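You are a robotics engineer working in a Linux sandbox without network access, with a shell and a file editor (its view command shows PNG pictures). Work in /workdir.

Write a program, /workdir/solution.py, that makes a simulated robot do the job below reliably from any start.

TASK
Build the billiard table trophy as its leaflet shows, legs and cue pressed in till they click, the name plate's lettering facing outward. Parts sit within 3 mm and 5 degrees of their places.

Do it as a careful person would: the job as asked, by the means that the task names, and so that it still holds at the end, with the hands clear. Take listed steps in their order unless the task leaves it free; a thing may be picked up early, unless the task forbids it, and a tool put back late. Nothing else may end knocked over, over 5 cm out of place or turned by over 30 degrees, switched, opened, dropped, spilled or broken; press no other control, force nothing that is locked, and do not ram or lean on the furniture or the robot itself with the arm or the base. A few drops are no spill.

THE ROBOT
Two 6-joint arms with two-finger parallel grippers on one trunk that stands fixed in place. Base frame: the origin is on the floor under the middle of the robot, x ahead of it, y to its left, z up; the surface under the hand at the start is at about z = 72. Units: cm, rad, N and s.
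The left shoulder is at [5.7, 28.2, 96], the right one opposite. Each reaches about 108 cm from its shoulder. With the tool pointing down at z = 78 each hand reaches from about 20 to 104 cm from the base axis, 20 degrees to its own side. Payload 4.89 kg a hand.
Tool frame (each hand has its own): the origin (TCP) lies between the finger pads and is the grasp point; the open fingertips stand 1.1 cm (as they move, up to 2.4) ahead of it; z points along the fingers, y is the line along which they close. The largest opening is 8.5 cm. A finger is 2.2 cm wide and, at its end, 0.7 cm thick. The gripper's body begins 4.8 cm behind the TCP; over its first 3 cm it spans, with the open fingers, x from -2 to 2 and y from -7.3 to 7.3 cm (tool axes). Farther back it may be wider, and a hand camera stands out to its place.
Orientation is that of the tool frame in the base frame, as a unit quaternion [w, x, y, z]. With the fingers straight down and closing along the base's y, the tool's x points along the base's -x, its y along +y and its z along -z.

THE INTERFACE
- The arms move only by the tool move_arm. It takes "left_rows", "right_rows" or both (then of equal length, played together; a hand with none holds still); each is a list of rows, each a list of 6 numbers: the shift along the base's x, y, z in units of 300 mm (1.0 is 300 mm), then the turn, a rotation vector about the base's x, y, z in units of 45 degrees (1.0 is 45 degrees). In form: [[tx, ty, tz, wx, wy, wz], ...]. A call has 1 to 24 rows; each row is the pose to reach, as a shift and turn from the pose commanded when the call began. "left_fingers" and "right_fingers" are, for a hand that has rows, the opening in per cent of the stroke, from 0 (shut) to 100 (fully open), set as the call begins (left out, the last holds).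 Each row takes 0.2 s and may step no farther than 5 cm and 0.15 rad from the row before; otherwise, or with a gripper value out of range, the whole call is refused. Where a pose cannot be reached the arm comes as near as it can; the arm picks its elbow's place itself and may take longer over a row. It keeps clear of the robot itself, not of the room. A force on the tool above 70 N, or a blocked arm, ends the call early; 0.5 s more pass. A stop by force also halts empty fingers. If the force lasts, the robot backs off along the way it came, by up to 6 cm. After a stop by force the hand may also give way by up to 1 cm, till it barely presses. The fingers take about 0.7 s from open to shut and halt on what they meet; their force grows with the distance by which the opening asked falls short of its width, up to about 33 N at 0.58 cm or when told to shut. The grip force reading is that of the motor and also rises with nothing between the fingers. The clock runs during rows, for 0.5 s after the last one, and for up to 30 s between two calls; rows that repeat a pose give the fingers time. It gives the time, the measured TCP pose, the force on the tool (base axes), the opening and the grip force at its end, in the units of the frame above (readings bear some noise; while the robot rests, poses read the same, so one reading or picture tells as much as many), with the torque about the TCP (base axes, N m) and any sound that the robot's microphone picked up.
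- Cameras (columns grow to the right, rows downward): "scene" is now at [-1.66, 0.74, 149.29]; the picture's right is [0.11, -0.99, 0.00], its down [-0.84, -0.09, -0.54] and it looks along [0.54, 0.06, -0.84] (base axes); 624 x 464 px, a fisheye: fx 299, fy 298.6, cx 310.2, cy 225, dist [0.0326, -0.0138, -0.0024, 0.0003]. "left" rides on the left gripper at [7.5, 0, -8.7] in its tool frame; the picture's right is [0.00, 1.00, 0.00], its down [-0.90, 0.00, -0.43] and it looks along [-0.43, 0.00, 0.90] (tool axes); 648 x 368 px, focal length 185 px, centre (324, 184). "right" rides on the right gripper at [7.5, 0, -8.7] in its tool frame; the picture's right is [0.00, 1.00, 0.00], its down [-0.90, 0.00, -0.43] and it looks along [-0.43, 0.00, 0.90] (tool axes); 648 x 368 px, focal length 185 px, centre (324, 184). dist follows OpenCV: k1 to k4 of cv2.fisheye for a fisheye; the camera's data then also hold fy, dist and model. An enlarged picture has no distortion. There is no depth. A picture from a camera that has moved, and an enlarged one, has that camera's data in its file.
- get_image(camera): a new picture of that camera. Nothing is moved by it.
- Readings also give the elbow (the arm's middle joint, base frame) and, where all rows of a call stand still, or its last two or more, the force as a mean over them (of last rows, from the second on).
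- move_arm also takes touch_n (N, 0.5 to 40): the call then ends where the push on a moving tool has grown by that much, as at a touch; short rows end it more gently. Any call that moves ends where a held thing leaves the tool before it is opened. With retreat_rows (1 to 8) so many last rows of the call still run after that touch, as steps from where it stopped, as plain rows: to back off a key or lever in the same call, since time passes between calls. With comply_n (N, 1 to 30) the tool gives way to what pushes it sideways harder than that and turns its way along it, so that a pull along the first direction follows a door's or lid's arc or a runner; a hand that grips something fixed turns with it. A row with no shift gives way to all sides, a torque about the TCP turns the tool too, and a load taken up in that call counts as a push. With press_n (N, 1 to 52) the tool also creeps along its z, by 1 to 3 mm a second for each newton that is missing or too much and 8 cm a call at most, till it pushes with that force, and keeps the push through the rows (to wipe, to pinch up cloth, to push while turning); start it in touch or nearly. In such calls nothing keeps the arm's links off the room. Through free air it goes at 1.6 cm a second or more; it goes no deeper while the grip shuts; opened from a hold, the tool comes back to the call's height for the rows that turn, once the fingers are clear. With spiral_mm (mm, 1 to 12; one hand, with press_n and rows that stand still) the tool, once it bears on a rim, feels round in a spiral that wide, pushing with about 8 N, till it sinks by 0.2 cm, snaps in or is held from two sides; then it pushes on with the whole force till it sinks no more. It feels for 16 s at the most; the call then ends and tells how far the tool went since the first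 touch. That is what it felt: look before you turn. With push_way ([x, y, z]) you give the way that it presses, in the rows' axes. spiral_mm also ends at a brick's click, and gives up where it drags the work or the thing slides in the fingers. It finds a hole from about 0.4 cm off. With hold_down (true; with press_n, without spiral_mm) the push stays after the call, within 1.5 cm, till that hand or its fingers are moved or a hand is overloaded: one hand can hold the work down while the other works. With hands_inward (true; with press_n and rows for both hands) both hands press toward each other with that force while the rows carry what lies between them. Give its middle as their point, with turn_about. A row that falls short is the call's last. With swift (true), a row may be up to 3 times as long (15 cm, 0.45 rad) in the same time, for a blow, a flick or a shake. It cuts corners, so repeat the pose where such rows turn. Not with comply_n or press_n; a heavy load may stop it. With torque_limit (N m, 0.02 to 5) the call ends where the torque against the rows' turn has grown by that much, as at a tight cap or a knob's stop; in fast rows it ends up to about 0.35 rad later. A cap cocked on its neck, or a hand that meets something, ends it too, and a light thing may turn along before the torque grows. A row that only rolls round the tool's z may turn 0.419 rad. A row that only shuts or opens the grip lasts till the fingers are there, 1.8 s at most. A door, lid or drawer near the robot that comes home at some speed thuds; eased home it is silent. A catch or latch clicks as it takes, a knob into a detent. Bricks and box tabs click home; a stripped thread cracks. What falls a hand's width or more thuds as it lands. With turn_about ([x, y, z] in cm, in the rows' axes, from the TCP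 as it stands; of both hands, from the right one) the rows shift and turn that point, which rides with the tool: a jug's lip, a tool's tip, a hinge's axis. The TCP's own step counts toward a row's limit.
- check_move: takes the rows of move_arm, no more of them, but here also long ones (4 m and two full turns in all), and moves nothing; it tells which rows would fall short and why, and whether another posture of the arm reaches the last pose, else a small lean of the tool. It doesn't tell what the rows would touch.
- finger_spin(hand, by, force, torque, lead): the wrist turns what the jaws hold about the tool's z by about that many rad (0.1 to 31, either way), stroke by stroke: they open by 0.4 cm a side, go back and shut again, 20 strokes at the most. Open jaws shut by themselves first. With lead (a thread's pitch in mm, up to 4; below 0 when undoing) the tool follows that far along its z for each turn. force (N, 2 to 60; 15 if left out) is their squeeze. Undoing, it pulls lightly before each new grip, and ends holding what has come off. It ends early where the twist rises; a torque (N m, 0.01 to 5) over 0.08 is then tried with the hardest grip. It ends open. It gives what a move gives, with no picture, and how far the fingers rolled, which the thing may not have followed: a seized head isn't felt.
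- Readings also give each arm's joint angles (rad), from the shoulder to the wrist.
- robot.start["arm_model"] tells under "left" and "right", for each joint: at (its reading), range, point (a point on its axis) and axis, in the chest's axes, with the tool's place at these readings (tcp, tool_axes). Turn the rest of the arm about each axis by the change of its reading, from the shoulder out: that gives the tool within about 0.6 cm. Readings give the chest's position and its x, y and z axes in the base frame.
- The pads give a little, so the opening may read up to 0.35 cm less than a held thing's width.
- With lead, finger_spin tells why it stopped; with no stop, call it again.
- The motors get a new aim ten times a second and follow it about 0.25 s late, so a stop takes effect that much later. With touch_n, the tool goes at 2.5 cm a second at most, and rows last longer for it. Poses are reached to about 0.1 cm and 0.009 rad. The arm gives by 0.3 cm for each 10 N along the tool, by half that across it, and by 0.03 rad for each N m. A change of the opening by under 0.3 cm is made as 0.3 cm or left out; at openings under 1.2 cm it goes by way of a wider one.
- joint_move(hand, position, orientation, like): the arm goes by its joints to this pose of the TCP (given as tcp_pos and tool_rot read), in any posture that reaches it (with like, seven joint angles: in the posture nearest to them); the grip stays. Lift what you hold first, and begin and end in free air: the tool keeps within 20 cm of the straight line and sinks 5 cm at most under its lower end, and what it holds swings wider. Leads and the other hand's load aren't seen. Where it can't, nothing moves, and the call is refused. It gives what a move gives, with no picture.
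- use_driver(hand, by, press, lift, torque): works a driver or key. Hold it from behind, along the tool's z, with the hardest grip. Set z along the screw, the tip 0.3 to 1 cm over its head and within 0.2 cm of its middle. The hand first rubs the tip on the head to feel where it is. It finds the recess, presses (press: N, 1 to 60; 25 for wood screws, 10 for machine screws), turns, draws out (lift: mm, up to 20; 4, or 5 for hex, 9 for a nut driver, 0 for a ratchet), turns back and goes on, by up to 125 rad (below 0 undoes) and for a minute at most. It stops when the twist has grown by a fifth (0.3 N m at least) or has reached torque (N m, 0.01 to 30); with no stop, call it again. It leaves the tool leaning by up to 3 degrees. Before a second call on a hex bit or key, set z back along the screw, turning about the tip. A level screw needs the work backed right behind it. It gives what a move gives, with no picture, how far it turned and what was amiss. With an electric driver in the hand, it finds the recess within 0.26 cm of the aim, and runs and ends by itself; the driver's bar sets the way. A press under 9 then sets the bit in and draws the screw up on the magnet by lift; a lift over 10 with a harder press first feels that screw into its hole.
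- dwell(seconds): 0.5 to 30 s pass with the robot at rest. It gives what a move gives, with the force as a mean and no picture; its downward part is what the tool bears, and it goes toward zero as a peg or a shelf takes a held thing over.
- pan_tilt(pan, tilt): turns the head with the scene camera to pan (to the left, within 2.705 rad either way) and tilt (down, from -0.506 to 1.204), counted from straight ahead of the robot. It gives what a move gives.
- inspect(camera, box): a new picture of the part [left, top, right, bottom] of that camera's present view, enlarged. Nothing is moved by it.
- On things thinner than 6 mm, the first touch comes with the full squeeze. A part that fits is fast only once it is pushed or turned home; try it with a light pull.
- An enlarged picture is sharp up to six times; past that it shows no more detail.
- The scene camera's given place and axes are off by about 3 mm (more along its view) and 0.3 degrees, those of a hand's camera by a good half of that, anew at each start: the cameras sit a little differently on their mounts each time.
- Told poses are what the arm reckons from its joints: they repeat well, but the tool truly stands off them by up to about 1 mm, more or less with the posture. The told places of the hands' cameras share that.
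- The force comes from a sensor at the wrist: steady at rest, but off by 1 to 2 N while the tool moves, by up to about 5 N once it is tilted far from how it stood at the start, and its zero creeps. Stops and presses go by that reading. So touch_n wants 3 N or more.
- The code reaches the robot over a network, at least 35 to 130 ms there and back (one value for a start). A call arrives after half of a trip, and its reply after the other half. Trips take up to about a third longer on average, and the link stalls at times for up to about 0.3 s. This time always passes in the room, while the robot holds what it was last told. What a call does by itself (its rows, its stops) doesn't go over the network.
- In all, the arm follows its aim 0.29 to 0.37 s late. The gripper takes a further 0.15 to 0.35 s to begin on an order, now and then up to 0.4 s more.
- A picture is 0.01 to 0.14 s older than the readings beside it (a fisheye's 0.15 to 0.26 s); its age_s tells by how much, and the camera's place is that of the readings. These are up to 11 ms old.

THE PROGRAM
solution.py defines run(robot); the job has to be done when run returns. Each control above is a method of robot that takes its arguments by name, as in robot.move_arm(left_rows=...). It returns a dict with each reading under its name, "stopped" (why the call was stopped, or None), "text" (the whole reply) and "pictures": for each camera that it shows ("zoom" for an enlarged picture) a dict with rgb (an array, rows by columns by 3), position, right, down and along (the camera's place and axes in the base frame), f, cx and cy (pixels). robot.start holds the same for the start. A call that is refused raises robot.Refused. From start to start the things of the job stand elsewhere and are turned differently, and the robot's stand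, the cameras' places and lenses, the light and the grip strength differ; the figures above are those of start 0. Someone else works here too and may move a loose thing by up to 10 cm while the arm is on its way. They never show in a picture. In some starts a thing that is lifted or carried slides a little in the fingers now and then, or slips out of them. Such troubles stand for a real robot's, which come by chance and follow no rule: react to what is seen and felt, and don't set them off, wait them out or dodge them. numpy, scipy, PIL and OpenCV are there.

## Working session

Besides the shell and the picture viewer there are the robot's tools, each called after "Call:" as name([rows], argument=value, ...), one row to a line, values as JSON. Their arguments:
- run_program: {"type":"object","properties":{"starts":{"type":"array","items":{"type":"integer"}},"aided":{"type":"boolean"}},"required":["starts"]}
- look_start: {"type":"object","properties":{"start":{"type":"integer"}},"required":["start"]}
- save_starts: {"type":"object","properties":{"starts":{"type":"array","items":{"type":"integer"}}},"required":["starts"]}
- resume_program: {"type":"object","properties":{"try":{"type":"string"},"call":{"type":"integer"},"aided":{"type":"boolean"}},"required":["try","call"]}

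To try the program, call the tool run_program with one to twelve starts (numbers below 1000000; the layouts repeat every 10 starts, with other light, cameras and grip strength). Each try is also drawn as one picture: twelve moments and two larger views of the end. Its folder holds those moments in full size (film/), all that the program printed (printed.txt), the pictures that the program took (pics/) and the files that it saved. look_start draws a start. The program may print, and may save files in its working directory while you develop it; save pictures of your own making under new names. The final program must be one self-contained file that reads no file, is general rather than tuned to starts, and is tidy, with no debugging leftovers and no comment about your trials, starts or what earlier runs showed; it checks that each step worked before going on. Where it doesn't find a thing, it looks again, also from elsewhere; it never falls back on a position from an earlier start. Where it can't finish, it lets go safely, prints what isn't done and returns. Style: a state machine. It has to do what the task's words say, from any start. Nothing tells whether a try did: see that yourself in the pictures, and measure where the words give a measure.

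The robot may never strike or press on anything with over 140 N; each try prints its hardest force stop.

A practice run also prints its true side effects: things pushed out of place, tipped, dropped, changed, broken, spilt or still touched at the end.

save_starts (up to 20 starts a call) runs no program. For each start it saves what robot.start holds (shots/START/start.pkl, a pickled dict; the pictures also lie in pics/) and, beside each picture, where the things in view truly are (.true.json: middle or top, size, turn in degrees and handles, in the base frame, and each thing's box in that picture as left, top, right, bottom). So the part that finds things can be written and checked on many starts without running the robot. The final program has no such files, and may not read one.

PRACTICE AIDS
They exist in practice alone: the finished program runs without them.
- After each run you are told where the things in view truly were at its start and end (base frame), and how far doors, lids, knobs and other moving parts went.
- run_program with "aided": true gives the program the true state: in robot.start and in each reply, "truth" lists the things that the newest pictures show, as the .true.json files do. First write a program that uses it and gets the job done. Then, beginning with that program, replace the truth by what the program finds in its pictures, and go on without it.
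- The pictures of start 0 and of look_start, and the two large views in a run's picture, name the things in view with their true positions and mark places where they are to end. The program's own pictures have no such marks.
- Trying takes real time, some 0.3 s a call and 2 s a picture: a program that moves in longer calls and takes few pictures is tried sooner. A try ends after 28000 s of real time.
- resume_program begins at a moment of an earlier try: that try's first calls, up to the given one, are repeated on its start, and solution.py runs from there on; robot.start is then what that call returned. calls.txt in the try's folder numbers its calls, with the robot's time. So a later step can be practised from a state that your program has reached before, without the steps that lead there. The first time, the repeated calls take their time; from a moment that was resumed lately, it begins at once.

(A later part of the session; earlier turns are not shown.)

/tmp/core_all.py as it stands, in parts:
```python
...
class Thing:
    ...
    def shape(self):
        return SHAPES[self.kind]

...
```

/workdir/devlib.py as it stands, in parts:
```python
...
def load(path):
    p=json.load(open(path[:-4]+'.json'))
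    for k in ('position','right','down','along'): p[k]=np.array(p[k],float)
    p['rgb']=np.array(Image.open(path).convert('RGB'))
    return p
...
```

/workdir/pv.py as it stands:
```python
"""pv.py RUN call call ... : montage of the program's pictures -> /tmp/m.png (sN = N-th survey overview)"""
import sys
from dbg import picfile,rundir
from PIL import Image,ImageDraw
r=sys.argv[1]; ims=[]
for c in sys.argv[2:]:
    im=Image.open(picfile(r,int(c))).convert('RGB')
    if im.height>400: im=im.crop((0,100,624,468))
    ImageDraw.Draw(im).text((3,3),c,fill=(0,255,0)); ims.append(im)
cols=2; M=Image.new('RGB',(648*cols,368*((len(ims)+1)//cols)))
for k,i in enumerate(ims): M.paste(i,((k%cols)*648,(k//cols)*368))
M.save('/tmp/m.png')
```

```bash
cd /workdir; cut -c1-200 runs/037_start65/log.txt | grep -v " review .* leg"
```

```text
323 476.5 == CHOOSE right slate
323 476.5   pick left end slate (81.35 6.62 77.36 | -179.4 -1.8 -176.8) cost 2.05
323 476.5 == APPROACH 
326 481.3   turned 0.18
326 481.3   near end slate (81.39 6.86 75.25 | -1.8 -0.6 93.8) merit 0.00 moved [0.08 0.26 0.03] free 0.00 [ 0.1  -0.08  0.18]
326 481.3 !! not where it was
326 481.3 == SEARCH 
326 481.3   vantage [81.3  6.6 72. ] left (80.18 8.25 86.00 | 180.0 0.0 -55.9)
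336 486.2   found middle slate (95.49 8.15 71.93 | -0.3 0.1 -87.9) 0.96
336 486.2   found end slate (92.24 7.29 76.14 | -53.5 -14.1 2.1) 0.32
336 486.2 == CHOOSE right slate
336 486.2 == STUDY 
340 501.0   studied 0.06 0.15
340 501.0   rested (92.63 8.81 73.50 | -15.0 -0.0 1.0) 0.02
340 501.0   study end slate (92.68 8.66 74.10 | -68.7 -19.9 7.2) 0.15 moved [ 0.41  1.42 -2.15] 0.27
340 501.0 == SEARCH 
340 501.0   vantage [92.16  7.65 72.  ] left (89.52 10.72 86.00 | -180.0 0.0 -123.4)
350 506.1   found end slate (104.16 -0.22 77.88 | -47.4 -2.1 -92.9) 0.44
350 506.1 == CHOOSE right slate
350 506.1 == STUDY 
352 523.9     HEARD thud, thud
355 529.4   studied 0.06 0.33
355 529.4   rested (112.55 0.78 72.00 | -0.0 0.0 90.0) 0.00
355 529.4   study end slate (108.27 -0.53 75.55 | 40.2 -0.0 90.0) 0.33 moved [ 4.07 -0.31 -2.3 ] 3.08
355 529.4 == CHOOSE right slate
355 529.4 == CHOOSE right slate
355 529.4 !! no free grip
355 529.4 == SEARCH 
355 529.4   vantage [108.56  -0.53  72.  ] right (88.47 -7.11 86.00 | -180.0 0.0 -94.9)
366 548.6   found end slate (105.68 0.05 76.30 | -47.4 12.1 -68.2) 0.40
366 548.6 == CHOOSE right slate
366 548.6 == STUDY 
371 568.6   studied 0.03 0.18
371 568.6   rested (107.63 -0.83 73.67 | -13.2 5.8 -56.6) 0.01
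371 568.6   study end slate (106.55 -0.74 74.97 | -70.5 10.9 -60.4) 0.18 moved [ 0.91 -0.67 -1.49] 0.45
371 568.6 == SEARCH 
371 568.6   vantage [106.01   0.11  72.  ] right (89.15 -7.98 86.00 | 180.0 0.0 55.7)
383 581.1   found end slate (93.56 6.27 75.38 | -51.2 5.6 4.0) 0.30
383 581.1 == CHOOSE right slate
383 581.1 == STUDY 
388 599.5   studied 0.04 0.22
388 599.5   rested (94.01 8.53 73.74 | -17.4 0.0 23.2) 0.01
388 599.5   study end slate (93.61 8.38 75.31 | -72.8 0.7 22.1) 0.22 moved [-0.11  2.15 -0.21] 0.51
388 599.5 == SEARCH 
388 599.5   vantage [93.56  6.63 72.  ] left (89.01 8.75 86.00 | 180.0 0.0 166.2)
398 605.4   doubt end slate (94.53 8.04 73.69 | -8.2 -0.0 -87.9) 0.20
398 605.4   doubt end slate (79.88 16.78 81.10 | -0.0 -0.0 -86.6) 0.18
398 605.4   doubt end slate (82.05 19.22 81.12 | 0.0 -0.0 -176.6) 0.17
398 605.4   doubt end slate (82.05 19.22 81.13 | -0.0 -0.0 -176.6) 0.16
398 605.4 == CHOOSE right slate
398 605.4 !! not found
398 605.4 == SURVEY 
409 619.8    ene(79 17 81)43
409 619.8 == CHOOSE right slate
409 619.8 == STUDY 
413 632.9   studied 0.85 0.86
413 632.9   rested (80.05 16.93 81.11 | -1.0 0.1 93.4) 0.30
413 632.9   study end slate (80.15 17.00 80.03 | -0.4 0.8 93.4) 0.85 moved [ 1.09  0.09 -1.  ] 0.02
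413 632.9 == SEARCH 
413 632.9   vantage [79.06 16.92 72.  ] left (79.44 14.95 86.00 | 180.0 0.0 101.0)
424 641.2   doubt end slate (79.68 17.09 80.99 | 0.0 0.0 93.5) 0.14
424 641.2   doubt end slate (80.37 17.14 81.04 | -0.0 0.1 93.5) 0.13
424 641.2   doubt end slate (79.68 17.09 80.99 | -0.0 -0.1 -86.5) 0.13
424 641.2   doubt end slate (79.68 17.09 80.99 | -0.0 -0.0 -86.5) 0.13
424 641.2 == CHOOSE right slate
424 641.2 == SEARCH 
424 641.2   vantage [98.  20.5 72. ] left (92.70 20.04 86.00 | 180.0 0.0 105.0)
434 650.0   found end slate (96.56 11.69 74.91 | -61.5 29.0 170.5) 0.29
434 650.0 == CHOOSE right slate
434 650.0 == STUDY 
438 662.2   studied 0.01 0.15
438 662.2   rested (96.89 9.60 73.59 | 5.9 -1.8 40.4) 0.01
438 662.2   study end slate (98.05 9.21 71.50 | 73.4 -2.2 40.2) 0.15 moved [ 1.94 -2.44 -3.47] 3.06
438 662.2 == SEARCH 
438 662.2   vantage [96.39 11.32 72.  ] left (90.77 13.50 86.00 | 180.0 0.0 169.3)
448 667.9   doubt end slate (95.05 8.91 74.29 | 0.1 21.8 -87.8) 0.13
448 667.9   doubt end slate (92.05 8.34 77.65 | -65.2 8.6 -173.9) 0.13
448 667.9   doubt end slate (93.43 9.35 74.51 | -53.7 18.6 -124.2) 0.13
448 667.9   doubt end slate (94.74 9.16 75.46 | -44.6 27.4 -164.3) 0.12
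448 667.9 == CHOOSE right slate
448 667.9 == SEARCH 
448 667.9   vantage [82.33 20.5  72.  ] left (83.21 22.30 86.00 | -180.0 0.0 -116.0)
458 676.2   doubt end slate (89.68 10.79 78.95 | -67.1 12.6 -142.2) 0.13
458 676.2   doubt end slate (94.68 8.15 72.62 | 2.0 0.4 -87.5) 0.12
458 676.2   doubt end slate (95.22 9.29 74.55 | -57.1 10.7 -122.6) 0.12
458 676.2   doubt end slate (79.72 17.07 81.15 | 0.0 0.0 93.5) 0.11
458 676.2 == CHOOSE right slate
458 676.2 == SEARCH 
458 676.2   vantage [98. 58. 72.] left (94.14 59.23 86.00 | -180.0 0.0 -91.9)
468 687.7 == CHOOSE right slate
468 687.7 == SEARCH 
468 687.7   vantage [98.    1.75 72.  ] left (88.60 6.93 86.00 | 180.0 0.0 -56.0)
478 693.5   found end slate (95.73 9.24 74.59 | -62.4 -23.5 -9.6) 0.28
478 693.5 == CHOOSE right slate
478 693.5 == STUDY 
482 707.3   studied 0.04 0.25
482 707.3   rested (95.75 9.35 74.28 | -7.4 -33.4 -55.8) 0.02
482 707.3   study end slate (94.74 9.62 75.97 | -78.8 -34.4 -4.3) 0.25 moved [-0.99  0.41  1.27] 0.32
482 707.3 == SEARCH 
482 707.3   vantage [95.72  9.65 72.  ] left (90.14 11.94 86.00 | -180.0 0.0 168.2)
492 713.1   doubt end slate (95.26 9.25 75.54 | -55.1 19.0 -121.8) 0.21
492 713.1   doubt end slate (94.93 8.15 73.05 | -6.0 -1.0 -88.6) 0.15
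492 713.1   doubt end slate (92.72 8.54 74.50 | -52.1 16.5 -175.8) 0.15
492 713.1   doubt end slate (95.86 7.71 70.87 | -4.2 -21.4 -87.9) 0.14
492 713.1 == CHOOSE right slate
492 713.1 == SEARCH 
492 713.1   vantage [82.33  1.75 72.  ] left (82.37 -0.25 86.00 | 180.0 0.0 91.1)
502 721.6   found end slate (95.20 8.23 75.03 | -57.6 -25.8 -43.6) 0.28
502 721.6 == CHOOSE right slate
502 721.6 == STUDY 
506 734.0   studied 0.09 0.40
506 734.0   rested (95.21 8.24 72.82 | 0.3 0.0 -87.9) 0.20
506 734.0   study end slate (95.39 8.13 71.59 | -5.8 2.6 -86.9) 0.40 moved [ 0.05 -0.47 -3.21] 1.14
506 734.0 == SEARCH 
506 734.0   vantage [95.39  8.58 72.  ] left (89.84 10.93 86.00 | 180.0 0.0 167.6)
516 739.9   doubt end slate (97.12 9.20 75.66 | -47.1 12.6 -122.0) 0.20
516 739.9   doubt end slate (92.15 8.81 76.15 | -57.6 18.8 -177.8) 0.18
516 739.9   doubt end slate (94.62 8.16 73.58 | 8.2 0.8 91.5) 0.15
516 739.9   doubt end slate (94.92 8.09 72.60 | -0.8 -0.3 -88.0) 0.13
516 739.9 == CHOOSE right slate
516 739.9 == SEARCH 
516 739.9   vantage [98.   39.25 72.  ] left (95.63 37.84 86.00 | 180.0 0.0 46.7)
526 749.5 == CHOOSE right slate
526 749.5 == SEARCH 
526 749.5   vantage [ 51. -17.  72.] right (52.12 -18.66 86.00 | 180.0 0.0 124.0)
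537 759.2 == CHOOSE right slate
537 759.2 == SEARCH 
537 759.2   vantage [ 66.67 -17.    72.  ] right (66.99 -15.03 86.00 | -180.0 0.0 -99.4)
547 764.5   found end slate (77.26 -14.91 75.58 | -57.0 -5.7 -95.1) 0.41
547 764.5 == CHOOSE right slate
547 764.5 == STUDY 
551 773.9   studied 0.01 0.11
551 773.9   rested (78.89 -14.10 74.96 | 23.5 -0.0 83.2) 0.00
551 773.9   study end slate (79.56 -13.74 71.82 | 74.2 12.3 85.2) 0.11 moved [ 2.36  1.17 -3.88] 3.04
551 773.9 == SEARCH 
551 773.9   vantage [ 77.64 -14.92  72.  ] right (78.66 -16.64 86.00 | 180.0 0.0 120.6)
561 777.9   found end slate (84.06 -15.83 74.90 | -58.1 -28.4 -106.6) 0.31
561 777.9 == CHOOSE right slate
561 777.9 == STUDY 
565 788.9   studied 0.03 0.08
565 788.9   rested (84.73 -15.29 74.64 | 3.1 -24.5 -151.9) 0.00
565 788.9   study end slate (84.74 -15.21 73.63 | -64.3 -34.9 -106.5) 0.08 moved [ 0.7   0.61 -1.32] 0.16
565 788.9 == SEARCH 
565 788.9   vantage [ 84.46 -15.83  72.  ] right (85.43 -17.57 86.00 | 180.0 0.0 119.1)
575 793.0   doubt end slate (84.54 -15.30 75.62 | -75.6 33.4 -82.3) 0.16
575 793.0   doubt end slate (95.25 -11.53 73.65 | -71.4 -23.7 -32.6) 0.16
575 793.0 == CHOOSE right slate
575 793.0 == SEARCH 
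575 793.0   vantage [ 82.33 -17.    72.  ] right (82.73 -15.04 86.00 | -180.0 0.0 -101.5)
585 799.3   doubt end slate (91.80 -12.27 76.21 | -52.8 -11.5 -33.1) 0.19
585 799.3   doubt end slate (93.28 -11.91 74.97 | -51.5 -17.4 -37.8) 0.18
585 799.3   doubt end slate (95.74 -11.64 72.86 | -55.4 -14.4 -33.8) 0.15
585 799.3   doubt end slate (94.26 -12.92 75.40 | -54.3 -11.8 -32.7) 0.14
585 799.3 == CHOOSE right slate
585 799.3 == SEARCH 
585 799.3   vantage [ 98. -17.  72.] right (91.52 -17.30 86.00 | 180.0 0.0 -32.9)
595 804.2   found end slate (106.36 -5.45 80.41 | -51.8 -18.1 -4.5) 0.47
595 804.2 == CHOOSE right slate
595 804.2 == STUDY 
600 817.0   studied 0.02 0.12
600 817.0   rested (111.72 -1.34 72.02 | 0.3 -0.0 -18.9) 0.00
600 817.0   study end slate (107.61 -2.51 76.61 | -52.4 3.6 -19.4) 0.12 moved [ 1.44  2.9  -3.78] 0.46
600 817.0 == SEARCH 
600 817.0   vantage [106.3   -5.09  72.  ] right (90.03 -12.06 86.00 | 180.0 0.0 53.0)
610 819.8 == CHOOSE right slate
610 819.8 == SEARCH 
610 819.8   vantage [51.    1.75 72.  ] right (52.70 2.81 86.00 | -180.0 0.0 -148.1)
620 825.9 == CHOOSE right slate
620 825.9 == SEARCH 
620 825.9   vantage [66.67  1.75 72.  ] right (68.47 2.61 86.00 | 180.0 0.0 -154.5)
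630 828.4   found end slate (81.09 -12.69 76.42 | -17.4 -37.6 -154.2) 0.70
630 828.4 == CHOOSE right slate
630 828.4 == STUDY 
634 837.1   studied 0.00 0.06
634 837.1   rested (82.13 -16.05 72.86 | -0.0 16.8 -1.4) 0.02
634 837.1   study end slate (82.52 -15.86 73.31 | -0.4 0.0 -1.2) 0.06 moved [ 1.14 -3.17 -3.  ] 2.79
634 837.1 == SEARCH 
634 837.1   vantage [ 81.38 -12.69  72.  ] right (80.14 -14.26 86.00 | 180.0 0.0 51.7)
644 839.6   found end slate (68.72 -17.06 75.25 | -57.8 -15.2 162.5) 0.25
644 839.6 == CHOOSE right slate
644 839.6 == STUDY 
648 850.8   studied 0.00 0.01
648 850.8   rested (67.59 -18.95 73.85 | -11.3 -6.4 152.6) 0.00
648 850.8   study end slate (67.86 -19.06 73.15 | -63.1 -19.9 160.5) 0.01 moved [-0.87 -2.02 -2.13] 0.13
648 850.8 == SEARCH 
648 850.8   vantage [ 68.66 -17.44  72.  ] right (69.01 -15.47 86.00 | -180.0 0.0 -100.1)
658 854.9   found end slate (80.37 -14.67 70.43 | -49.3 41.5 -61.6) 0.56
658 854.9 == CHOOSE right slate
658 854.9 == STUDY 
662 866.2   studied 0.03 0.09
662 866.2   rested (81.04 -14.06 73.74 | -5.1 16.8 -21.5) 0.01
662 866.2   study end slate (80.66 -14.73 70.00 | -57.5 49.6 -58.5) 0.09 moved [ 0.31 -0.01 -0.5 ] 0.23
662 866.2 == SEARCH 
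662 866.2   vantage [ 80.77 -14.68  72.  ] right (81.78 -16.41 86.00 | 180.0 0.0 120.4)
672 871.9   found end slate (85.33 -14.03 72.56 | -66.8 16.4 -84.6) 0.28
672 871.9 == CHOOSE right slate
672 871.9 == STUDY 
676 882.8   studied 0.09 0.20
676 882.8   rested (85.17 -15.08 73.98 | -9.6 20.1 -50.4) 0.00
676 882.8   study end slate (87.03 -14.45 68.43 | -68.0 21.8 -82.5) 0.20 moved [ 1.71 -0.42 -4.14] 0.11
676 882.8 == SEARCH 
676 882.8   vantage [ 85.74 -14.04  72.  ] right (86.75 -15.77 86.00 | 180.0 0.0 120.2)
686 886.7   found end slate (88.06 -1.25 81.95 | -55.0 -19.3 -10.7) 0.26
686 886.7 == CHOOSE right slate
686 886.7 == STUDY 
690 896.1   studied 0.00 0.02
690 896.1   rested (94.10 6.61 72.87 | -1.1 0.2 145.0) 0.01
690 896.1   study end slate (89.67 3.10 80.90 | 29.3 1.0 143.2) 0.02 moved [ 1.75  4.14 -0.9 ] 3.02
690 896.1 == SEARCH 
690 896.1   vantage [88.05 -0.87 72.  ] left (84.56 -0.95 86.00 | 180.0 0.0 90.7)
702 910.6   doubt end slate (95.03 7.80 76.01 | -57.1 -19.2 -46.9) 0.20
702 910.6   doubt end slate (95.30 7.91 72.78 | 0.2 -0.0 -88.0) 0.19
702 910.6   doubt end slate (95.30 7.91 72.78 | 0.2 -0.1 -88.0) 0.18
702 910.6   doubt end slate (95.30 7.91 72.78 | 0.2 -0.0 -88.0) 0.18
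702 910.6 == CHOOSE right slate
702 910.6 == SEARCH 
702 910.6   vantage [51.  20.5 72. ] left (52.00 22.23 86.00 | -180.0 0.0 -120.0)
712 920.8 == CHOOSE right slate
712 920.8 == SEARCH 
712 920.8   vantage [66.67 20.5  72.  ] left (67.59 22.27 86.00 | -180.0 0.0 -117.5)
722 923.3   doubt end slate (79.54 17.45 78.75 | -23.1 14.0 -86.4) 0.20
722 923.3   doubt end slate (78.55 17.05 81.16 | -0.1 0.0 93.6) 0.12
722 923.3   doubt end slate (78.55 17.05 81.16 | 0.2 -0.0 -86.4) 0.11
722 923.3   doubt end slate (78.50 17.06 81.19 | -0.3 -0.0 93.6) 0.11
722 923.3 == CHOOSE right slate
722 923.3 == SEARCH 
722 923.3   vantage [51.   39.25 72.  ] left (52.94 39.73 86.00 | -180.0 0.0 -166.2)
732 929.8 == CHOOSE right slate
732 929.8 == SEARCH 
732 929.8   vantage [66.67 39.25 72.  ] left (67.67 37.52 86.00 | -180.0 0.0 120.2)
742 933.3 == CHOOSE right slate
742 933.3 == SEARCH 
742 933.3   vantage [82.33 39.25 72.  ] left (84.31 39.53 86.00 | -180.0 0.0 -172.0)
752 936.9 == CHOOSE right slate
752 936.9 == SEARCH 
752 936.9   vantage [51. 58. 72.] left (52.62 59.17 86.00 | -180.0 0.0 -144.1)
762 940.5 == CHOOSE right slate
762 940.5 == SEARCH 
762 940.5   vantage [66.67 58.   72.  ] left (66.42 59.98 86.00 | 180.0 0.0 -82.9)
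772 943.8 == CHOOSE right slate
772 943.8 == SEARCH 
772 943.8   vantage [82.33 58.   72.  ] left (81.39 56.24 86.00 | 180.0 0.0 61.7)
783 952.1 == CHOOSE right slate
783 952.1 !! not found
783 952.1 == SURVEY 
794 959.9   doubt end slate (79.05 16.92 81.02 | 0.6 0.0 93.5) 0.43
794 959.9   doubt end slate (79.05 16.92 81.03 | 0.5 -0.1 93.5) 0.43
794 959.9   doubt end slate (79.05 16.92 81.02 | 0.5 -0.1 93.5) 0.42
794 959.9   doubt end slate (79.06 16.92 81.02 | 0.6 0.0 93.5) 0.42
794 959.9    ene(79 17 81)29
794 959.9 == CHOOSE right slate
794 959.9 == STUDY 
798 972.5   studied 0.78 0.94
798 972.5   rested (80.07 16.98 81.03 | 0.0 0.0 93.5) 0.29
798 972.5   study end slate (80.11 16.96 80.03 | 0.3 2.5 93.5) 0.94 moved [ 0.99  0.06 -0.99] 3.14
798 972.5 == SEARCH 
798 972.5   vantage [79.11 16.92 72.  ] left (81.04 17.58 83.84 | 180.0 -25.0 171.0)
808 979.0   doubt end slate (80.37 16.89 81.10 | -0.0 0.0 93.5) 0.15
808 979.0   doubt end slate (80.37 16.89 81.10 | -0.0 0.0 93.5) 0.15
808 979.0   doubt end slate (80.37 16.89 81.09 | -0.0 0.0 93.5) 0.15
808 979.0   doubt end slate (80.38 16.88 81.14 | -0.0 -0.0 -86.5) 0.15
808 979.0 == CHOOSE right slate
808 979.0 == SEARCH 
808 979.0   vantage [79.06 16.92 72.  ] left (80.99 17.57 83.84 | -180.0 -25.0 171.0)
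818 986.1   doubt end slate (81.34 16.34 78.17 | -31.7 16.2 93.5) 0.19
818 986.1   doubt end slate (80.37 16.89 81.05 | -0.0 0.0 93.5) 0.15
818 986.1   doubt end slate (80.39 16.88 81.10 | 0.0 -0.0 -86.5) 0.15
818 986.1   doubt end slate (80.39 16.89 81.10 | 0.0 -0.0 -86.5) 0.15
818 986.1 == CHOOSE right slate
818 986.1 == SEARCH 
818 986.1   vantage [79.05 16.92 72.  ] left (77.34 15.89 86.00 | 180.0 0.0 31.0)
829 999.1   found end slate (79.78 16.13 82.76 | -60.8 -25.2 161.9) 0.29
829 999.1 == CHOOSE right slate
829 999.1 == STUDY 
833 1015.1   studied 0.04 0.30
833 1015.1   rested (80.12 16.88 81.02 | 0.6 -0.8 -86.5) 0.23
833 1015.1   study end slate (79.34 16.76 82.10 | 43.7 5.3 -87.4) 0.30 moved [-0.71  0.99 -0.53] 2.69
833 1015.1 == SEARCH 
833 1015.1   vantage [79.75 15.73 72.  ] left (81.72 15.39 86.00 | -180.0 0.0 170.2)
843 1021.2   doubt end slate (80.89 16.05 78.18 | -37.8 -31.6 123.0) 0.16
843 1021.2   doubt end slate (80.10 16.79 81.10 | -0.0 -0.0 93.4) 0.10
843 1021.2 == CHOOSE right slate
843 1021.2 == SEARCH 
843 1021.2   vantage [79.05 16.92 72.  ] left (82.80 23.68 83.84 | -180.0 -25.0 -119.0)
853 1032.6   found end slate (92.32 8.44 74.84 | -55.9 20.0 -178.4) 0.32
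853 1032.6 == CHOOSE right slate
853 1032.6 == STUDY 
857 1048.1   studied 0.22 0.22
857 1048.1   rested (92.65 7.92 73.49 | -9.9 -0.4 -174.6) 0.02
857 1048.1   study end slate (92.28 8.60 75.04 | -60.4 18.3 -177.5) 0.22 moved [-0.02  0.14  0.17] 0.09
857 1048.1 == SEARCH 
857 1048.1   vantage [92.24  8.07 72.  ] left (89.53 9.43 86.00 | -180.0 0.0 166.8)
867 1054.2   doubt end slate (94.32 8.56 76.16 | -54.0 22.2 -134.2) 0.24
867 1054.2   doubt end slate (79.93 16.81 81.09 | -0.0 -0.1 93.5) 0.20
867 1054.2   doubt end slate (79.93 16.80 81.10 | 0.0 0.1 -86.5) 0.20
867 1054.2   doubt end slate (79.93 16.80 81.10 | 0.0 0.1 -86.5) 0.20
867 1054.2 == CHOOSE right slate
867 1054.2 == SEARCH 
867 1054.2   vantage [79.06 16.92 72.  ] left (80.99 17.57 83.84 | 180.0 -25.0 171.0)
877 1063.9   doubt end slate (80.37 16.90 81.05 | -0.0 0.1 93.5) 0.16
877 1063.9   doubt end slate (80.38 16.89 81.10 | -0.0 0.0 93.5) 0.16
877 1063.9   doubt end slate (80.38 16.89 81.09 | -0.0 0.0 93.5) 0.16
877 1063.9   doubt end slate (80.38 16.89 81.10 | -0.0 0.1 93.5) 0.15
877 1063.9 == CHOOSE right slate
877 1063.9 == SEARCH 
877 1063.9   vantage [98.  20.5 72. ] left (93.17 21.90 86.00 | -180.0 0.0 175.0)
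887 1073.5   doubt end slate (93.67 7.62 74.41 | -51.4 -2.1 -179.4) 0.19
887 1073.5   doubt end slate (95.23 9.20 73.07 | 0.5 1.9 91.8) 0.18
887 1073.5   doubt end slate (94.79 10.51 76.09 | -59.8 24.6 -156.5) 0.18
887 1073.5   doubt end slate (95.18 9.40 73.39 | 0.0 -0.3 92.2) 0.17
887 1073.5 == CHOOSE right slate
887 1073.5 == SEARCH 
887 1073.5   vantage [82.33 20.5  72.  ] left (82.82 18.56 86.00 | 180.0 0.0 104.0)
897 1081.7   doubt end slate (79.81 17.32 81.09 | -0.1 -0.1 93.4) 0.18
897 1081.7   doubt end slate (79.81 17.32 81.09 | -0.1 -0.2 93.4) 0.18
897 1081.7   doubt end slate (79.81 17.32 81.09 | -0.1 -0.1 93.4) 0.18
897 1081.7   doubt end slate (79.82 17.32 81.09 | 0.1 0.1 -86.6) 0.16
897 1081.7 == CHOOSE right slate
897 1081.7 == SEARCH 
897 1081.7   vantage [98. 58. 72.] left (94.14 59.23 86.00 | -180.0 0.0 -91.9)
908 1096.9 == CHOOSE right slate
908 1096.9 == SEARCH 
908 1096.9   vantage [98.    1.75 72.  ] left (88.60 6.93 86.00 | 180.0 0.0 -56.0)
918 1102.7   doubt end slate (95.77 9.24 74.63 | -63.2 21.8 12.8) 0.18
918 1102.7   doubt end slate (95.60 7.62 72.92 | -0.0 -0.0 -87.8) 0.16
918 1102.7   doubt end slate (95.60 7.61 72.93 | 0.0 0.0 -87.9) 0.15
918 1102.7   doubt end slate (95.60 7.62 72.91 | 0.0 0.0 92.2) 0.14
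918 1102.7 == CHOOSE right slate
918 1102.7 == SEARCH 
918 1102.7   vantage [82.33  1.75 72.  ] right (83.33 1.97 86.00 | -180.0 0.0 -158.9)
930 1121.4   doubt end slate (80.57 14.65 82.17 | -35.7 33.7 11.9) 0.22
930 1121.4   doubt end slate (80.78 12.46 81.87 | -36.2 -26.4 -27.6) 0.21
930 1121.4   doubt end slate (94.63 9.16 74.73 | -60.0 -21.5 -9.7) 0.21
930 1121.4   doubt end slate (94.74 7.66 72.98 | 0.3 -1.6 -88.0) 0.20
930 1121.4 == CHOOSE right slate
930 1121.4 == SEARCH 
930 1121.4   vantage [98.   39.25 72.  ] left (95.63 37.84 86.00 | 180.0 0.0 46.7)
942 1138.7 == CHOOSE right slate
942 1138.7 == SEARCH 
942 1138.7   vantage [ 51. -17.  72.] right (52.94 -16.52 86.00 | -180.0 0.0 -166.0)
953 1148.6 == CHOOSE right slate
953 1148.6 == SEARCH 
953 1148.6   vantage [ 66.67 -17.    72.  ] right (66.99 -15.03 86.00 | -180.0 0.0 -99.4)
963 1152.0   found end slate (77.48 -15.52 75.22 | -55.3 -16.8 -102.6) 0.37
963 1152.0 == CHOOSE right slate
963 1152.0 == STUDY 
967 1163.5   studied 0.00 0.26
967 1163.5   rested (79.14 -14.08 74.56 | -26.9 0.0 -96.3) 0.00
967 1163.5   study end slate (79.86 -14.96 68.49 | -77.5 -14.0 -94.5) 0.26 moved [ 2.44  0.56 -6.89] 0.38
967 1163.5 == SEARCH 
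967 1163.5   vantage [ 77.86 -15.53  72.  ] right (78.86 -17.26 86.00 | 180.0 0.0 120.1)
977 1169.5   found end slate (86.36 -15.05 70.73 | -54.5 -36.4 -114.0) 0.58
977 1169.5 == CHOOSE right slate
977 1169.5 == STUDY 
981 1180.7   studied 0.06 0.13
981 1180.7   rested (84.66 -16.96 74.65 | -0.2 -22.3 -156.0) 0.01
981 1180.7   study end slate (86.60 -16.21 69.34 | -62.9 -42.3 -110.1) 0.13 moved [ 0.27 -1.15 -1.45] 0.16
981 1180.7 == SEARCH 
981 1180.7   vantage [ 86.75 -15.06  72.  ] right (85.45 -16.58 86.00 | 180.0 0.0 49.4)
991 1183.1 == CHOOSE right slate
991 1183.1 == SEARCH 
991 1183.1   vantage [ 82.33 -17.    72.  ] right (82.73 -15.04 86.00 | -180.0 0.0 -101.5)
1002 1191.7   found end slate (93.04 -11.42 74.51 | -50.8 -20.0 -40.1) 0.29
1002 1191.7 == CHOOSE right slate
1002 1191.7 == STUDY 
1006 1201.2   studied 0.01 0.03
1006 1201.2   rested (95.62 -11.18 73.78 | 0.8 -5.2 117.9) 0.00
1006 1201.2   study end slate (96.59 -11.12 71.49 | 61.9 -0.1 120.7) 0.03 moved [ 3.74  0.17 -3.08] 3.04
1006 1201.2 == SEARCH 
1006 1201.2   vantage [ 93.19 -11.09  72.  ] right (90.43 -12.35 86.00 | -180.0 0.0 -168.8)
1016 1207.3   found end slate (90.42 -1.51 80.87 | -54.5 -10.9 -10.4) 0.32
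1016 1207.3 == CHOOSE right slate
1016 1207.3 == STUDY 
1020 1216.6   studied 0.00 0.03
1020 1216.6   rested (93.16 4.90 72.66 | 6.5 0.8 -21.6) 0.02
1020 1216.6   study end slate (90.46 2.61 77.49 | -32.8 1.1 -23.3) 0.03 moved [ 0.12  3.97 -3.27] 0.47
1020 1216.6 == SEARCH 
1020 1216.6   vantage [90.44 -1.14 72.  ] right (86.94 -3.13 86.00 | 180.0 0.0 -162.4)
1030 1222.7   doubt end slate (90.32 5.33 75.75 | -54.6 -6.3 -39.7) 0.24
1030 1222.7   doubt end slate (94.64 8.03 72.73 | -0.2 0.1 92.1) 0.21
1030 1222.7   doubt end slate (94.55 7.97 72.86 | 0.2 -0.0 92.3) 0.21
1030 1222.7   doubt end slate (94.48 7.94 72.91 | -0.0 0.0 92.2) 0.21
1030 1222.7 == CHOOSE right slate
1030 1222.7 == SEARCH 
1030 1222.7   vantage [ 98. -17.  72.] right (91.52 -17.30 86.00 | 180.0 0.0 -32.9)
1040 1232.0   found end slate (106.46 -5.21 80.29 | -56.2 -21.2 0.1) 0.39
1040 1232.0 == CHOOSE right slate
1040 1232.0 == STUDY 
1045 1245.0   studied 0.02 0.13
1045 1245.0   rested (113.07 -1.50 72.02 | -0.4 -0.2 146.9) 0.00
1045 1245.0   study end slate (106.92 -2.96 78.54 | 62.6 -5.4 147.9) 0.13 moved [ 0.78  2.2  -1.78] 3.04
1045 1245.0 == SEARCH 
1045 1245.0   vantage [106.37  -4.83  72.  ] right (90.11 -11.83 86.00 | 180.0 0.0 53.1)
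1055 1247.9 == CHOOSE right slate
1055 1247.9 == SEARCH 
1055 1247.9   vantage [51.    1.75 72.  ] right (52.70 2.81 86.00 | -180.0 0.0 -148.1)
1065 1254.1 == CHOOSE right slate
1065 1254.1 == SEARCH 
1065 1254.1   vantage [66.67  1.75 72.  ] right (68.47 2.61 86.00 | 180.0 0.0 -154.5)
1075 1256.7   found end slate (80.02 -12.37 77.38 | -17.1 37.5 -28.0) 0.77
1075 1256.7 == CHOOSE right slate
1075 1256.7 == STUDY 
1079 1266.5   studied 0.00 0.07
1079 1266.5   rested (82.18 -16.16 72.88 | 0.0 17.0 -1.4) 0.04
1079 1266.5   study end slate (82.33 -15.88 73.91 | -10.6 0.6 -1.3) 0.07 moved [ 2.02 -3.42 -3.36] 0.78
1079 1266.5 == SEARCH 
1079 1266.5   vantage [ 80.32 -12.38  72.  ] right (81.38 -14.07 86.00 | 180.0 0.0 122.1)
1089 1272.5   found end slate (84.54 -14.86 75.02 | -66.8 -25.3 -101.5) 0.30
1089 1272.5 == CHOOSE right slate
1089 1272.5 == STUDY 
1093 1283.8   studied 0.07 0.09
1093 1283.8   rested (84.85 -12.36 74.90 | -16.6 -8.8 -105.2) 0.00
1093 1283.8   study end slate (85.20 -12.02 73.00 | -67.2 -23.1 -100.2) 0.09 moved [ 0.66  2.84 -2.02] 0.04
1093 1283.8 == SEARCH 
1093 1283.8   vantage [ 84.96 -14.87  72.  ] right (86.94 -14.53 86.00 | -180.0 0.0 -170.3)
1103 1289.9   found end slate (94.96 -9.25 70.04 | -60.3 -3.3 -25.8) 0.28
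1103 1289.9 == CHOOSE right slate
1103 1289.9 == STUDY 
1107 1298.3   studied 0.04 0.10
1107 1298.3   rested (91.99 -9.47 73.50 | 11.6 5.3 145.9) 0.00
1107 1298.3   study end slate (94.42 -8.61 68.07 | 71.6 7.0 148.9) 0.10 moved [-0.5   0.66 -2.04] 3.05
1107 1298.3 == SEARCH 
1107 1298.3   vantage [95.12 -8.89 72.  ] right (89.57 -11.23 86.00 | -180.0 0.0 -167.7)
1117 1304.1   found end slate (91.79 3.65 75.99 | -60.7 -13.5 -13.1) 0.38
1117 1304.1 == CHOOSE right slate
1117 1304.1 == STUDY 
1122 1322.3   studied 0.01 0.04
1122 1322.3   rested (92.37 7.40 73.58 | -6.9 6.0 -26.7) 0.01
1122 1322.3   study end slate (92.20 7.29 74.34 | -45.1 0.0 -25.7) 0.04 moved [ 0.51  3.53 -1.54] 0.40
1122 1322.3 == SEARCH 
1122 1322.3   vantage [91.83  4.05 72.  ] left (88.26 5.92 86.00 | -180.0 0.0 164.4)
1132 1328.4   found end slate (95.52 8.01 74.47 | -55.4 26.1 -129.6) 0.30
1132 1328.4 == CHOOSE right slate
1132 1328.4 == STUDY 
1136 1341.3   studied 0.11 0.59
1136 1341.3   rested (95.17 8.20 72.83 | -1.0 0.5 -87.9) 0.17
1136 1341.3   study end slate (95.49 8.23 71.86 | -0.3 0.3 -87.9) 0.59 moved [-0.24  0.54 -2.39] 1.13
1136 1341.3 == SEARCH 
1136 1341.3   vantage [95.73  7.69 72.  ] left (89.26 10.43 86.00 | 180.0 0.0 167.1)
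1146 1347.3   doubt end slate (92.12 8.65 76.08 | -56.7 19.4 -176.7) 0.18
1146 1347.3   doubt end slate (94.44 7.86 75.49 | -59.1 34.8 -164.5) 0.17
1146 1347.3   doubt end slate (95.39 8.40 73.06 | -0.3 20.2 -88.1) 0.14
1146 1347.3   doubt end slate (95.21 8.11 72.90 | 2.1 -4.4 -88.1) 0.12
1146 1347.3 == CHOOSE right slate
1146 1347.3 == SEARCH 
1146 1347.3   vantage [51.  20.5 72. ] left (58.61 19.16 83.84 | 180.0 -25.0 170.0)
1156 1356.5 == CHOOSE right slate
1156 1356.5 == SEARCH 
1156 1356.5   vantage [66.67 20.5  72.  ] left (67.59 22.27 86.00 | -180.0 0.0 -117.5)
1166 1361.0   doubt end slate (75.71 16.88 82.97 | -58.1 -20.9 -37.6) 0.20
1166 1361.0   doubt end slate (78.51 16.65 81.18 | -0.3 0.0 93.4) 0.11
1166 1361.0   doubt end slate (79.54 16.75 81.04 | -0.0 -0.1 93.4) 0.11
1166 1361.0   doubt end slate (78.51 16.65 81.18 | -0.3 0.0 93.4) 0.11
1166 1361.0 == CHOOSE right slate
1166 1361.0 == SEARCH 
1166 1361.0   vantage [51.   39.25 72.  ] left (51.22 41.24 86.00 | -180.0 0.0 -96.2)
1176 1367.8 == CHOOSE right slate
1176 1367.8 == SEARCH 
1176 1367.8   vantage [66.67 39.25 72.  ] left (68.64 39.60 86.00 | -180.0 0.0 -169.8)
1186 1371.5 == CHOOSE right slate
1186 1371.5 == SEARCH 
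1186 1371.5   vantage [82.33 39.25 72.  ] left (84.31 39.53 86.00 | -180.0 0.0 -172.0)
1196 1374.1 == CHOOSE right slate
1196 1374.1 == SEARCH 
1196 1374.1   vantage [51. 58. 72.] left (52.62 59.17 86.00 | -180.0 0.0 -144.1)
1206 1377.9 == CHOOSE right slate
1206 1377.9 == SEARCH 
1206 1377.9   vantage [66.67 58.   72.  ] left (68.45 58.91 86.00 | -180.0 0.0 -152.9)
1216 1380.4 == CHOOSE right slate
1216 1380.4 == SEARCH 
1216 1380.4   vantage [82.33 58.   72.  ] left (81.39 56.24 86.00 | 180.0 0.0 61.7)
1226 1386.1 == CHOOSE right slate
1226 1386.1 !! not found
1226 1386.1 == SURVEY 
1237 1393.7   doubt end slate (79.05 16.91 81.03 | 0.5 0.1 93.5) 0.43
1237 1393.7   doubt end slate (79.04 16.92 81.03 | 0.5 -0.1 93.5) 0.43
1237 1393.7   doubt end slate (79.05 16.92 81.03 | 0.6 0.0 93.5) 0.42
1237 1393.7   doubt end slate (79.06 16.92 81.02 | 0.6 0.0 93.5) 0.42
1237 1393.7    
1237 1393.7 == CHOOSE right slate
1237 1393.7 == SEARCH 
1237 1393.7   vantage [79.06 16.91 72.  ] left (81.03 16.60 86.00 | 180.0 0.0 171.0)
1247 1402.3   doubt end slate (79.96 16.89 81.06 | -8.9 4.3 -86.1) 0.13
1247 1402.3   doubt end slate (80.09 16.84 81.17 | 0.1 0.0 93.4) 0.12
1247 1402.3   doubt end slate (80.09 16.85 81.11 | 0.1 0.0 93.4) 0.12
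1247 1402.3   doubt end slate (80.09 16.82 81.26 | -3.4 1.2 92.9) 0.12
1247 1402.3 == CHOOSE right slate
1247 1402.3 == SEARCH 
1247 1402.3   vantage [79.05 16.92 72.  ] left (77.33 15.89 86.00 | 180.0 0.0 31.0)
1257 1414.4   doubt end slate (79.28 16.93 78.11 | -33.9 -19.2 -73.2) 0.18
1257 1414.4   doubt end slate (73.94 14.44 77.84 | -52.7 23.8 110.7) 0.16
1257 1414.4   doubt end slate (80.64 17.02 80.92 | 0.1 -0.0 -86.5) 0.15
1257 1414.4   doubt end slate (80.03 16.98 81.07 | -0.0 -0.0 93.5) 0.12
1257 1414.4 == CHOOSE right slate
1257 1414.4 == SEARCH 
1257 1414.4   vantage [79.06 16.92 72.  ] left (81.03 16.61 86.00 | 180.0 0.0 171.0)
1267 1426.1   doubt end slate (87.08 17.52 76.33 | -59.1 0.5 -86.0) 0.19
1267 1426.1   doubt end slate (80.73 16.34 78.23 | -32.9 16.6 93.5) 0.17
1267 1426.1   doubt end slate (80.07 16.83 81.32 | -3.3 8.9 92.6) 0.15
1267 1426.1   doubt end slate (80.08 16.89 81.13 | 0.1 -0.0 93.5) 0.13
1267 1426.1 == CHOOSE right slate
1267 1426.1 == SEARCH 
1267 1426.1   vantage [79.06 16.92 72.  ] left (77.35 15.89 86.00 | 180.0 0.0 31.0)
1277 1437.9   found end slate (73.06 15.06 76.37 | -56.1 15.9 104.3) 0.32
1277 1437.9 == CHOOSE right slate
1277 1437.9 == STUDY 
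1281 1451.9   studied 0.00 0.03
1281 1451.9   rested (76.02 16.33 81.15 | 23.8 -10.8 -54.0) 0.02
1281 1451.9   study end slate (76.02 16.33 81.15 | 23.8 -10.8 -54.0) 0.02 moved [3.15 1.25 4.95] 2.92
1281 1451.9 == SEARCH 
1281 1451.9   vantage [72.68 15.03 72.  ] left (74.64 14.64 86.00 | 180.0 0.0 168.7)
1291 1456.1   doubt end slate (79.66 17.16 81.12 | 0.0 -0.0 93.5) 0.19
1291 1456.1   doubt end slate (79.66 17.16 81.12 | 0.0 -0.1 93.5) 0.19
1291 1456.1   doubt end slate (79.66 17.16 81.12 | 0.0 -0.0 93.5) 0.19
1291 1456.1   doubt end slate (79.67 17.16 81.10 | -0.0 0.1 -86.5) 0.15
1291 1456.1 == CHOOSE right slate
1291 1456.1 == SEARCH 
1291 1456.1   vantage [98.  20.5 72. ] left (93.17 21.90 86.00 | -180.0 0.0 175.0)
1301 1462.9   doubt end slate (92.68 10.74 74.44 | -47.8 4.2 -171.2) 0.20
1301 1462.9   doubt end slate (95.30 8.90 73.11 | 0.6 8.2 -86.3) 0.19
1301 1462.9   doubt end slate (94.76 10.55 76.14 | -59.7 24.2 -155.6) 0.14
1301 1462.9   doubt end slate (95.33 8.94 72.90 | 0.0 -0.0 92.3) 0.11
1301 1462.9 == CHOOSE right slate
```

```bash
cd /workdir; python3 pv.py 037_start65 336 >/dev/null; for f in runs/0[23]*/log.txt; do grep -A1 "  study " $f | paste - - - 2>/dev/null| awk -v f=${f:5:11} '{print f, $0}' ; done | grep -E "CHOOSE" | sed -E 's/ +[0-9]+ +[0-9.]+ +study//; s/moved.*//' | awk '{m=$NF; if (m<0.62) print}' | cut -c1-110 | head -40; for f in runs/0[23]*/log.txt; do grep -A1 "  study " $f | paste - - - ; done | grep -c CHOOSE
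```

```text
024_start30 long rail (60.74 14.89 77.22 | 1.5 32.6 179.8) 0.52 
024_start30 cue (51.13 -0.20 72.94 | -179.3 86.9 -76.5) 0.57 
024_start30 plate (49.54 -8.11 72.10 | -103.4 -0.4 49.2) 0.37 
027_start28 end slate (83.12 16.55 71.99 | -0.0 0.0 94.8) 0.59 
029_start47 plate (61.52 -4.94 74.74 | -90.0 -0.1 -89.7) 0.58 
029_start47 plate (61.48 -4.71 74.76 | -90.0 0.0 -89.7) 0.56 
029_start47 plate (61.48 -4.30 74.77 | -90.0 -0.0 -89.8) 0.55 
029_start47 plate (64.79 10.72 73.51 | -89.6 -3.3 180.0) 0.46 
037_start65 end slate (108.27 -0.53 75.55 | 40.2 -0.0 90.0) 0.33 
117
```

View /tmp/m.png

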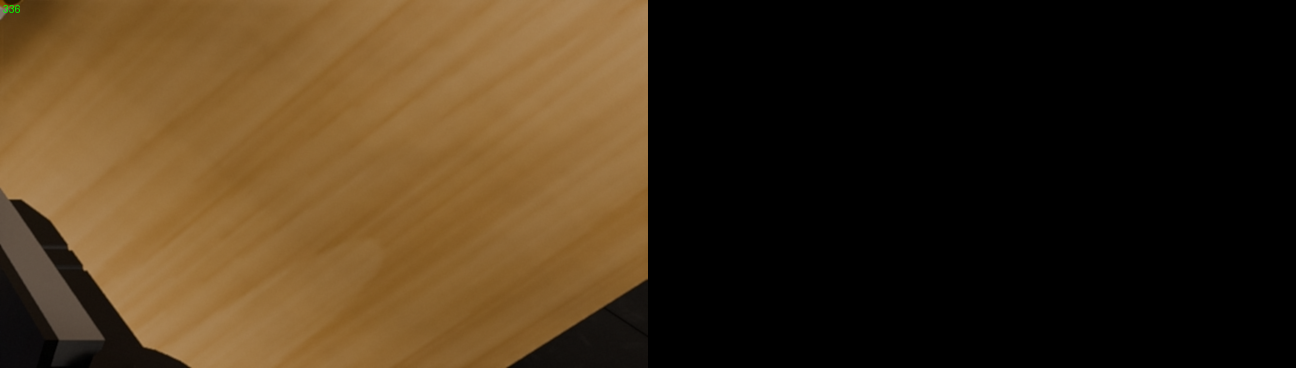

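```bash
cd /workdir; ls runs/037_start65/film | head -3; python3 - <<'EOF'
import pickle,glob,cv2
S=pickle.load(open('runs/037_start65/start.pkl','rb')) if glob.glob('runs/037_start65/start.pkl') else None
f=sorted(glob.glob('runs/037_start65/film/*.*g'))
im=cv2.imread(f[0]); print(im.shape); cv2.imwrite('/tmp/m.png',cv2.resize(im,None,fx=800/im.shape[1],fy=800/im.shape[1]))
EOF
sed -n '305,325p' runs/037_start65/calls.txt | cut -c1-140 | grep -v inspect
```

```text
00_431s.png
01_481s.png
02_546s.png
(400, 640, 3)
305 454.6 s move_arm
306 456.6 s move_arm
308 460.4 s move_arm
309 462.0 s dwell
310 463.6 s move_arm
311 469.2 s move_arm
312 470.0 s move_arm
313 475.0 s move_arm
323 476.5 s dwell
324 481.3 s move_arm
```

View /tmp/m.png

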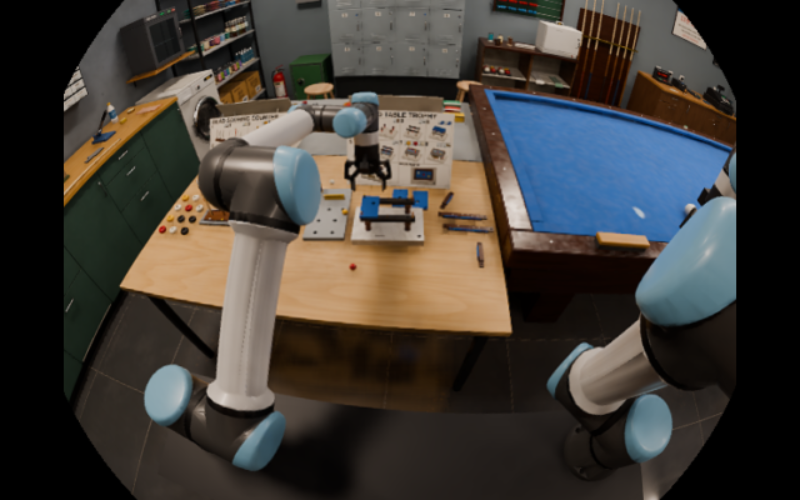

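```bash
cd /workdir; python3 - <<'EOF'
import glob,cv2
f=sorted(glob.glob('runs/037_start65/film/*.*g'))
im=cv2.imread(f[1])[40:300,200:640]; cv2.imwrite('/tmp/m.png',cv2.resize(im,None,fx=2,fy=2))
EOF
```

```text
(no output)
```

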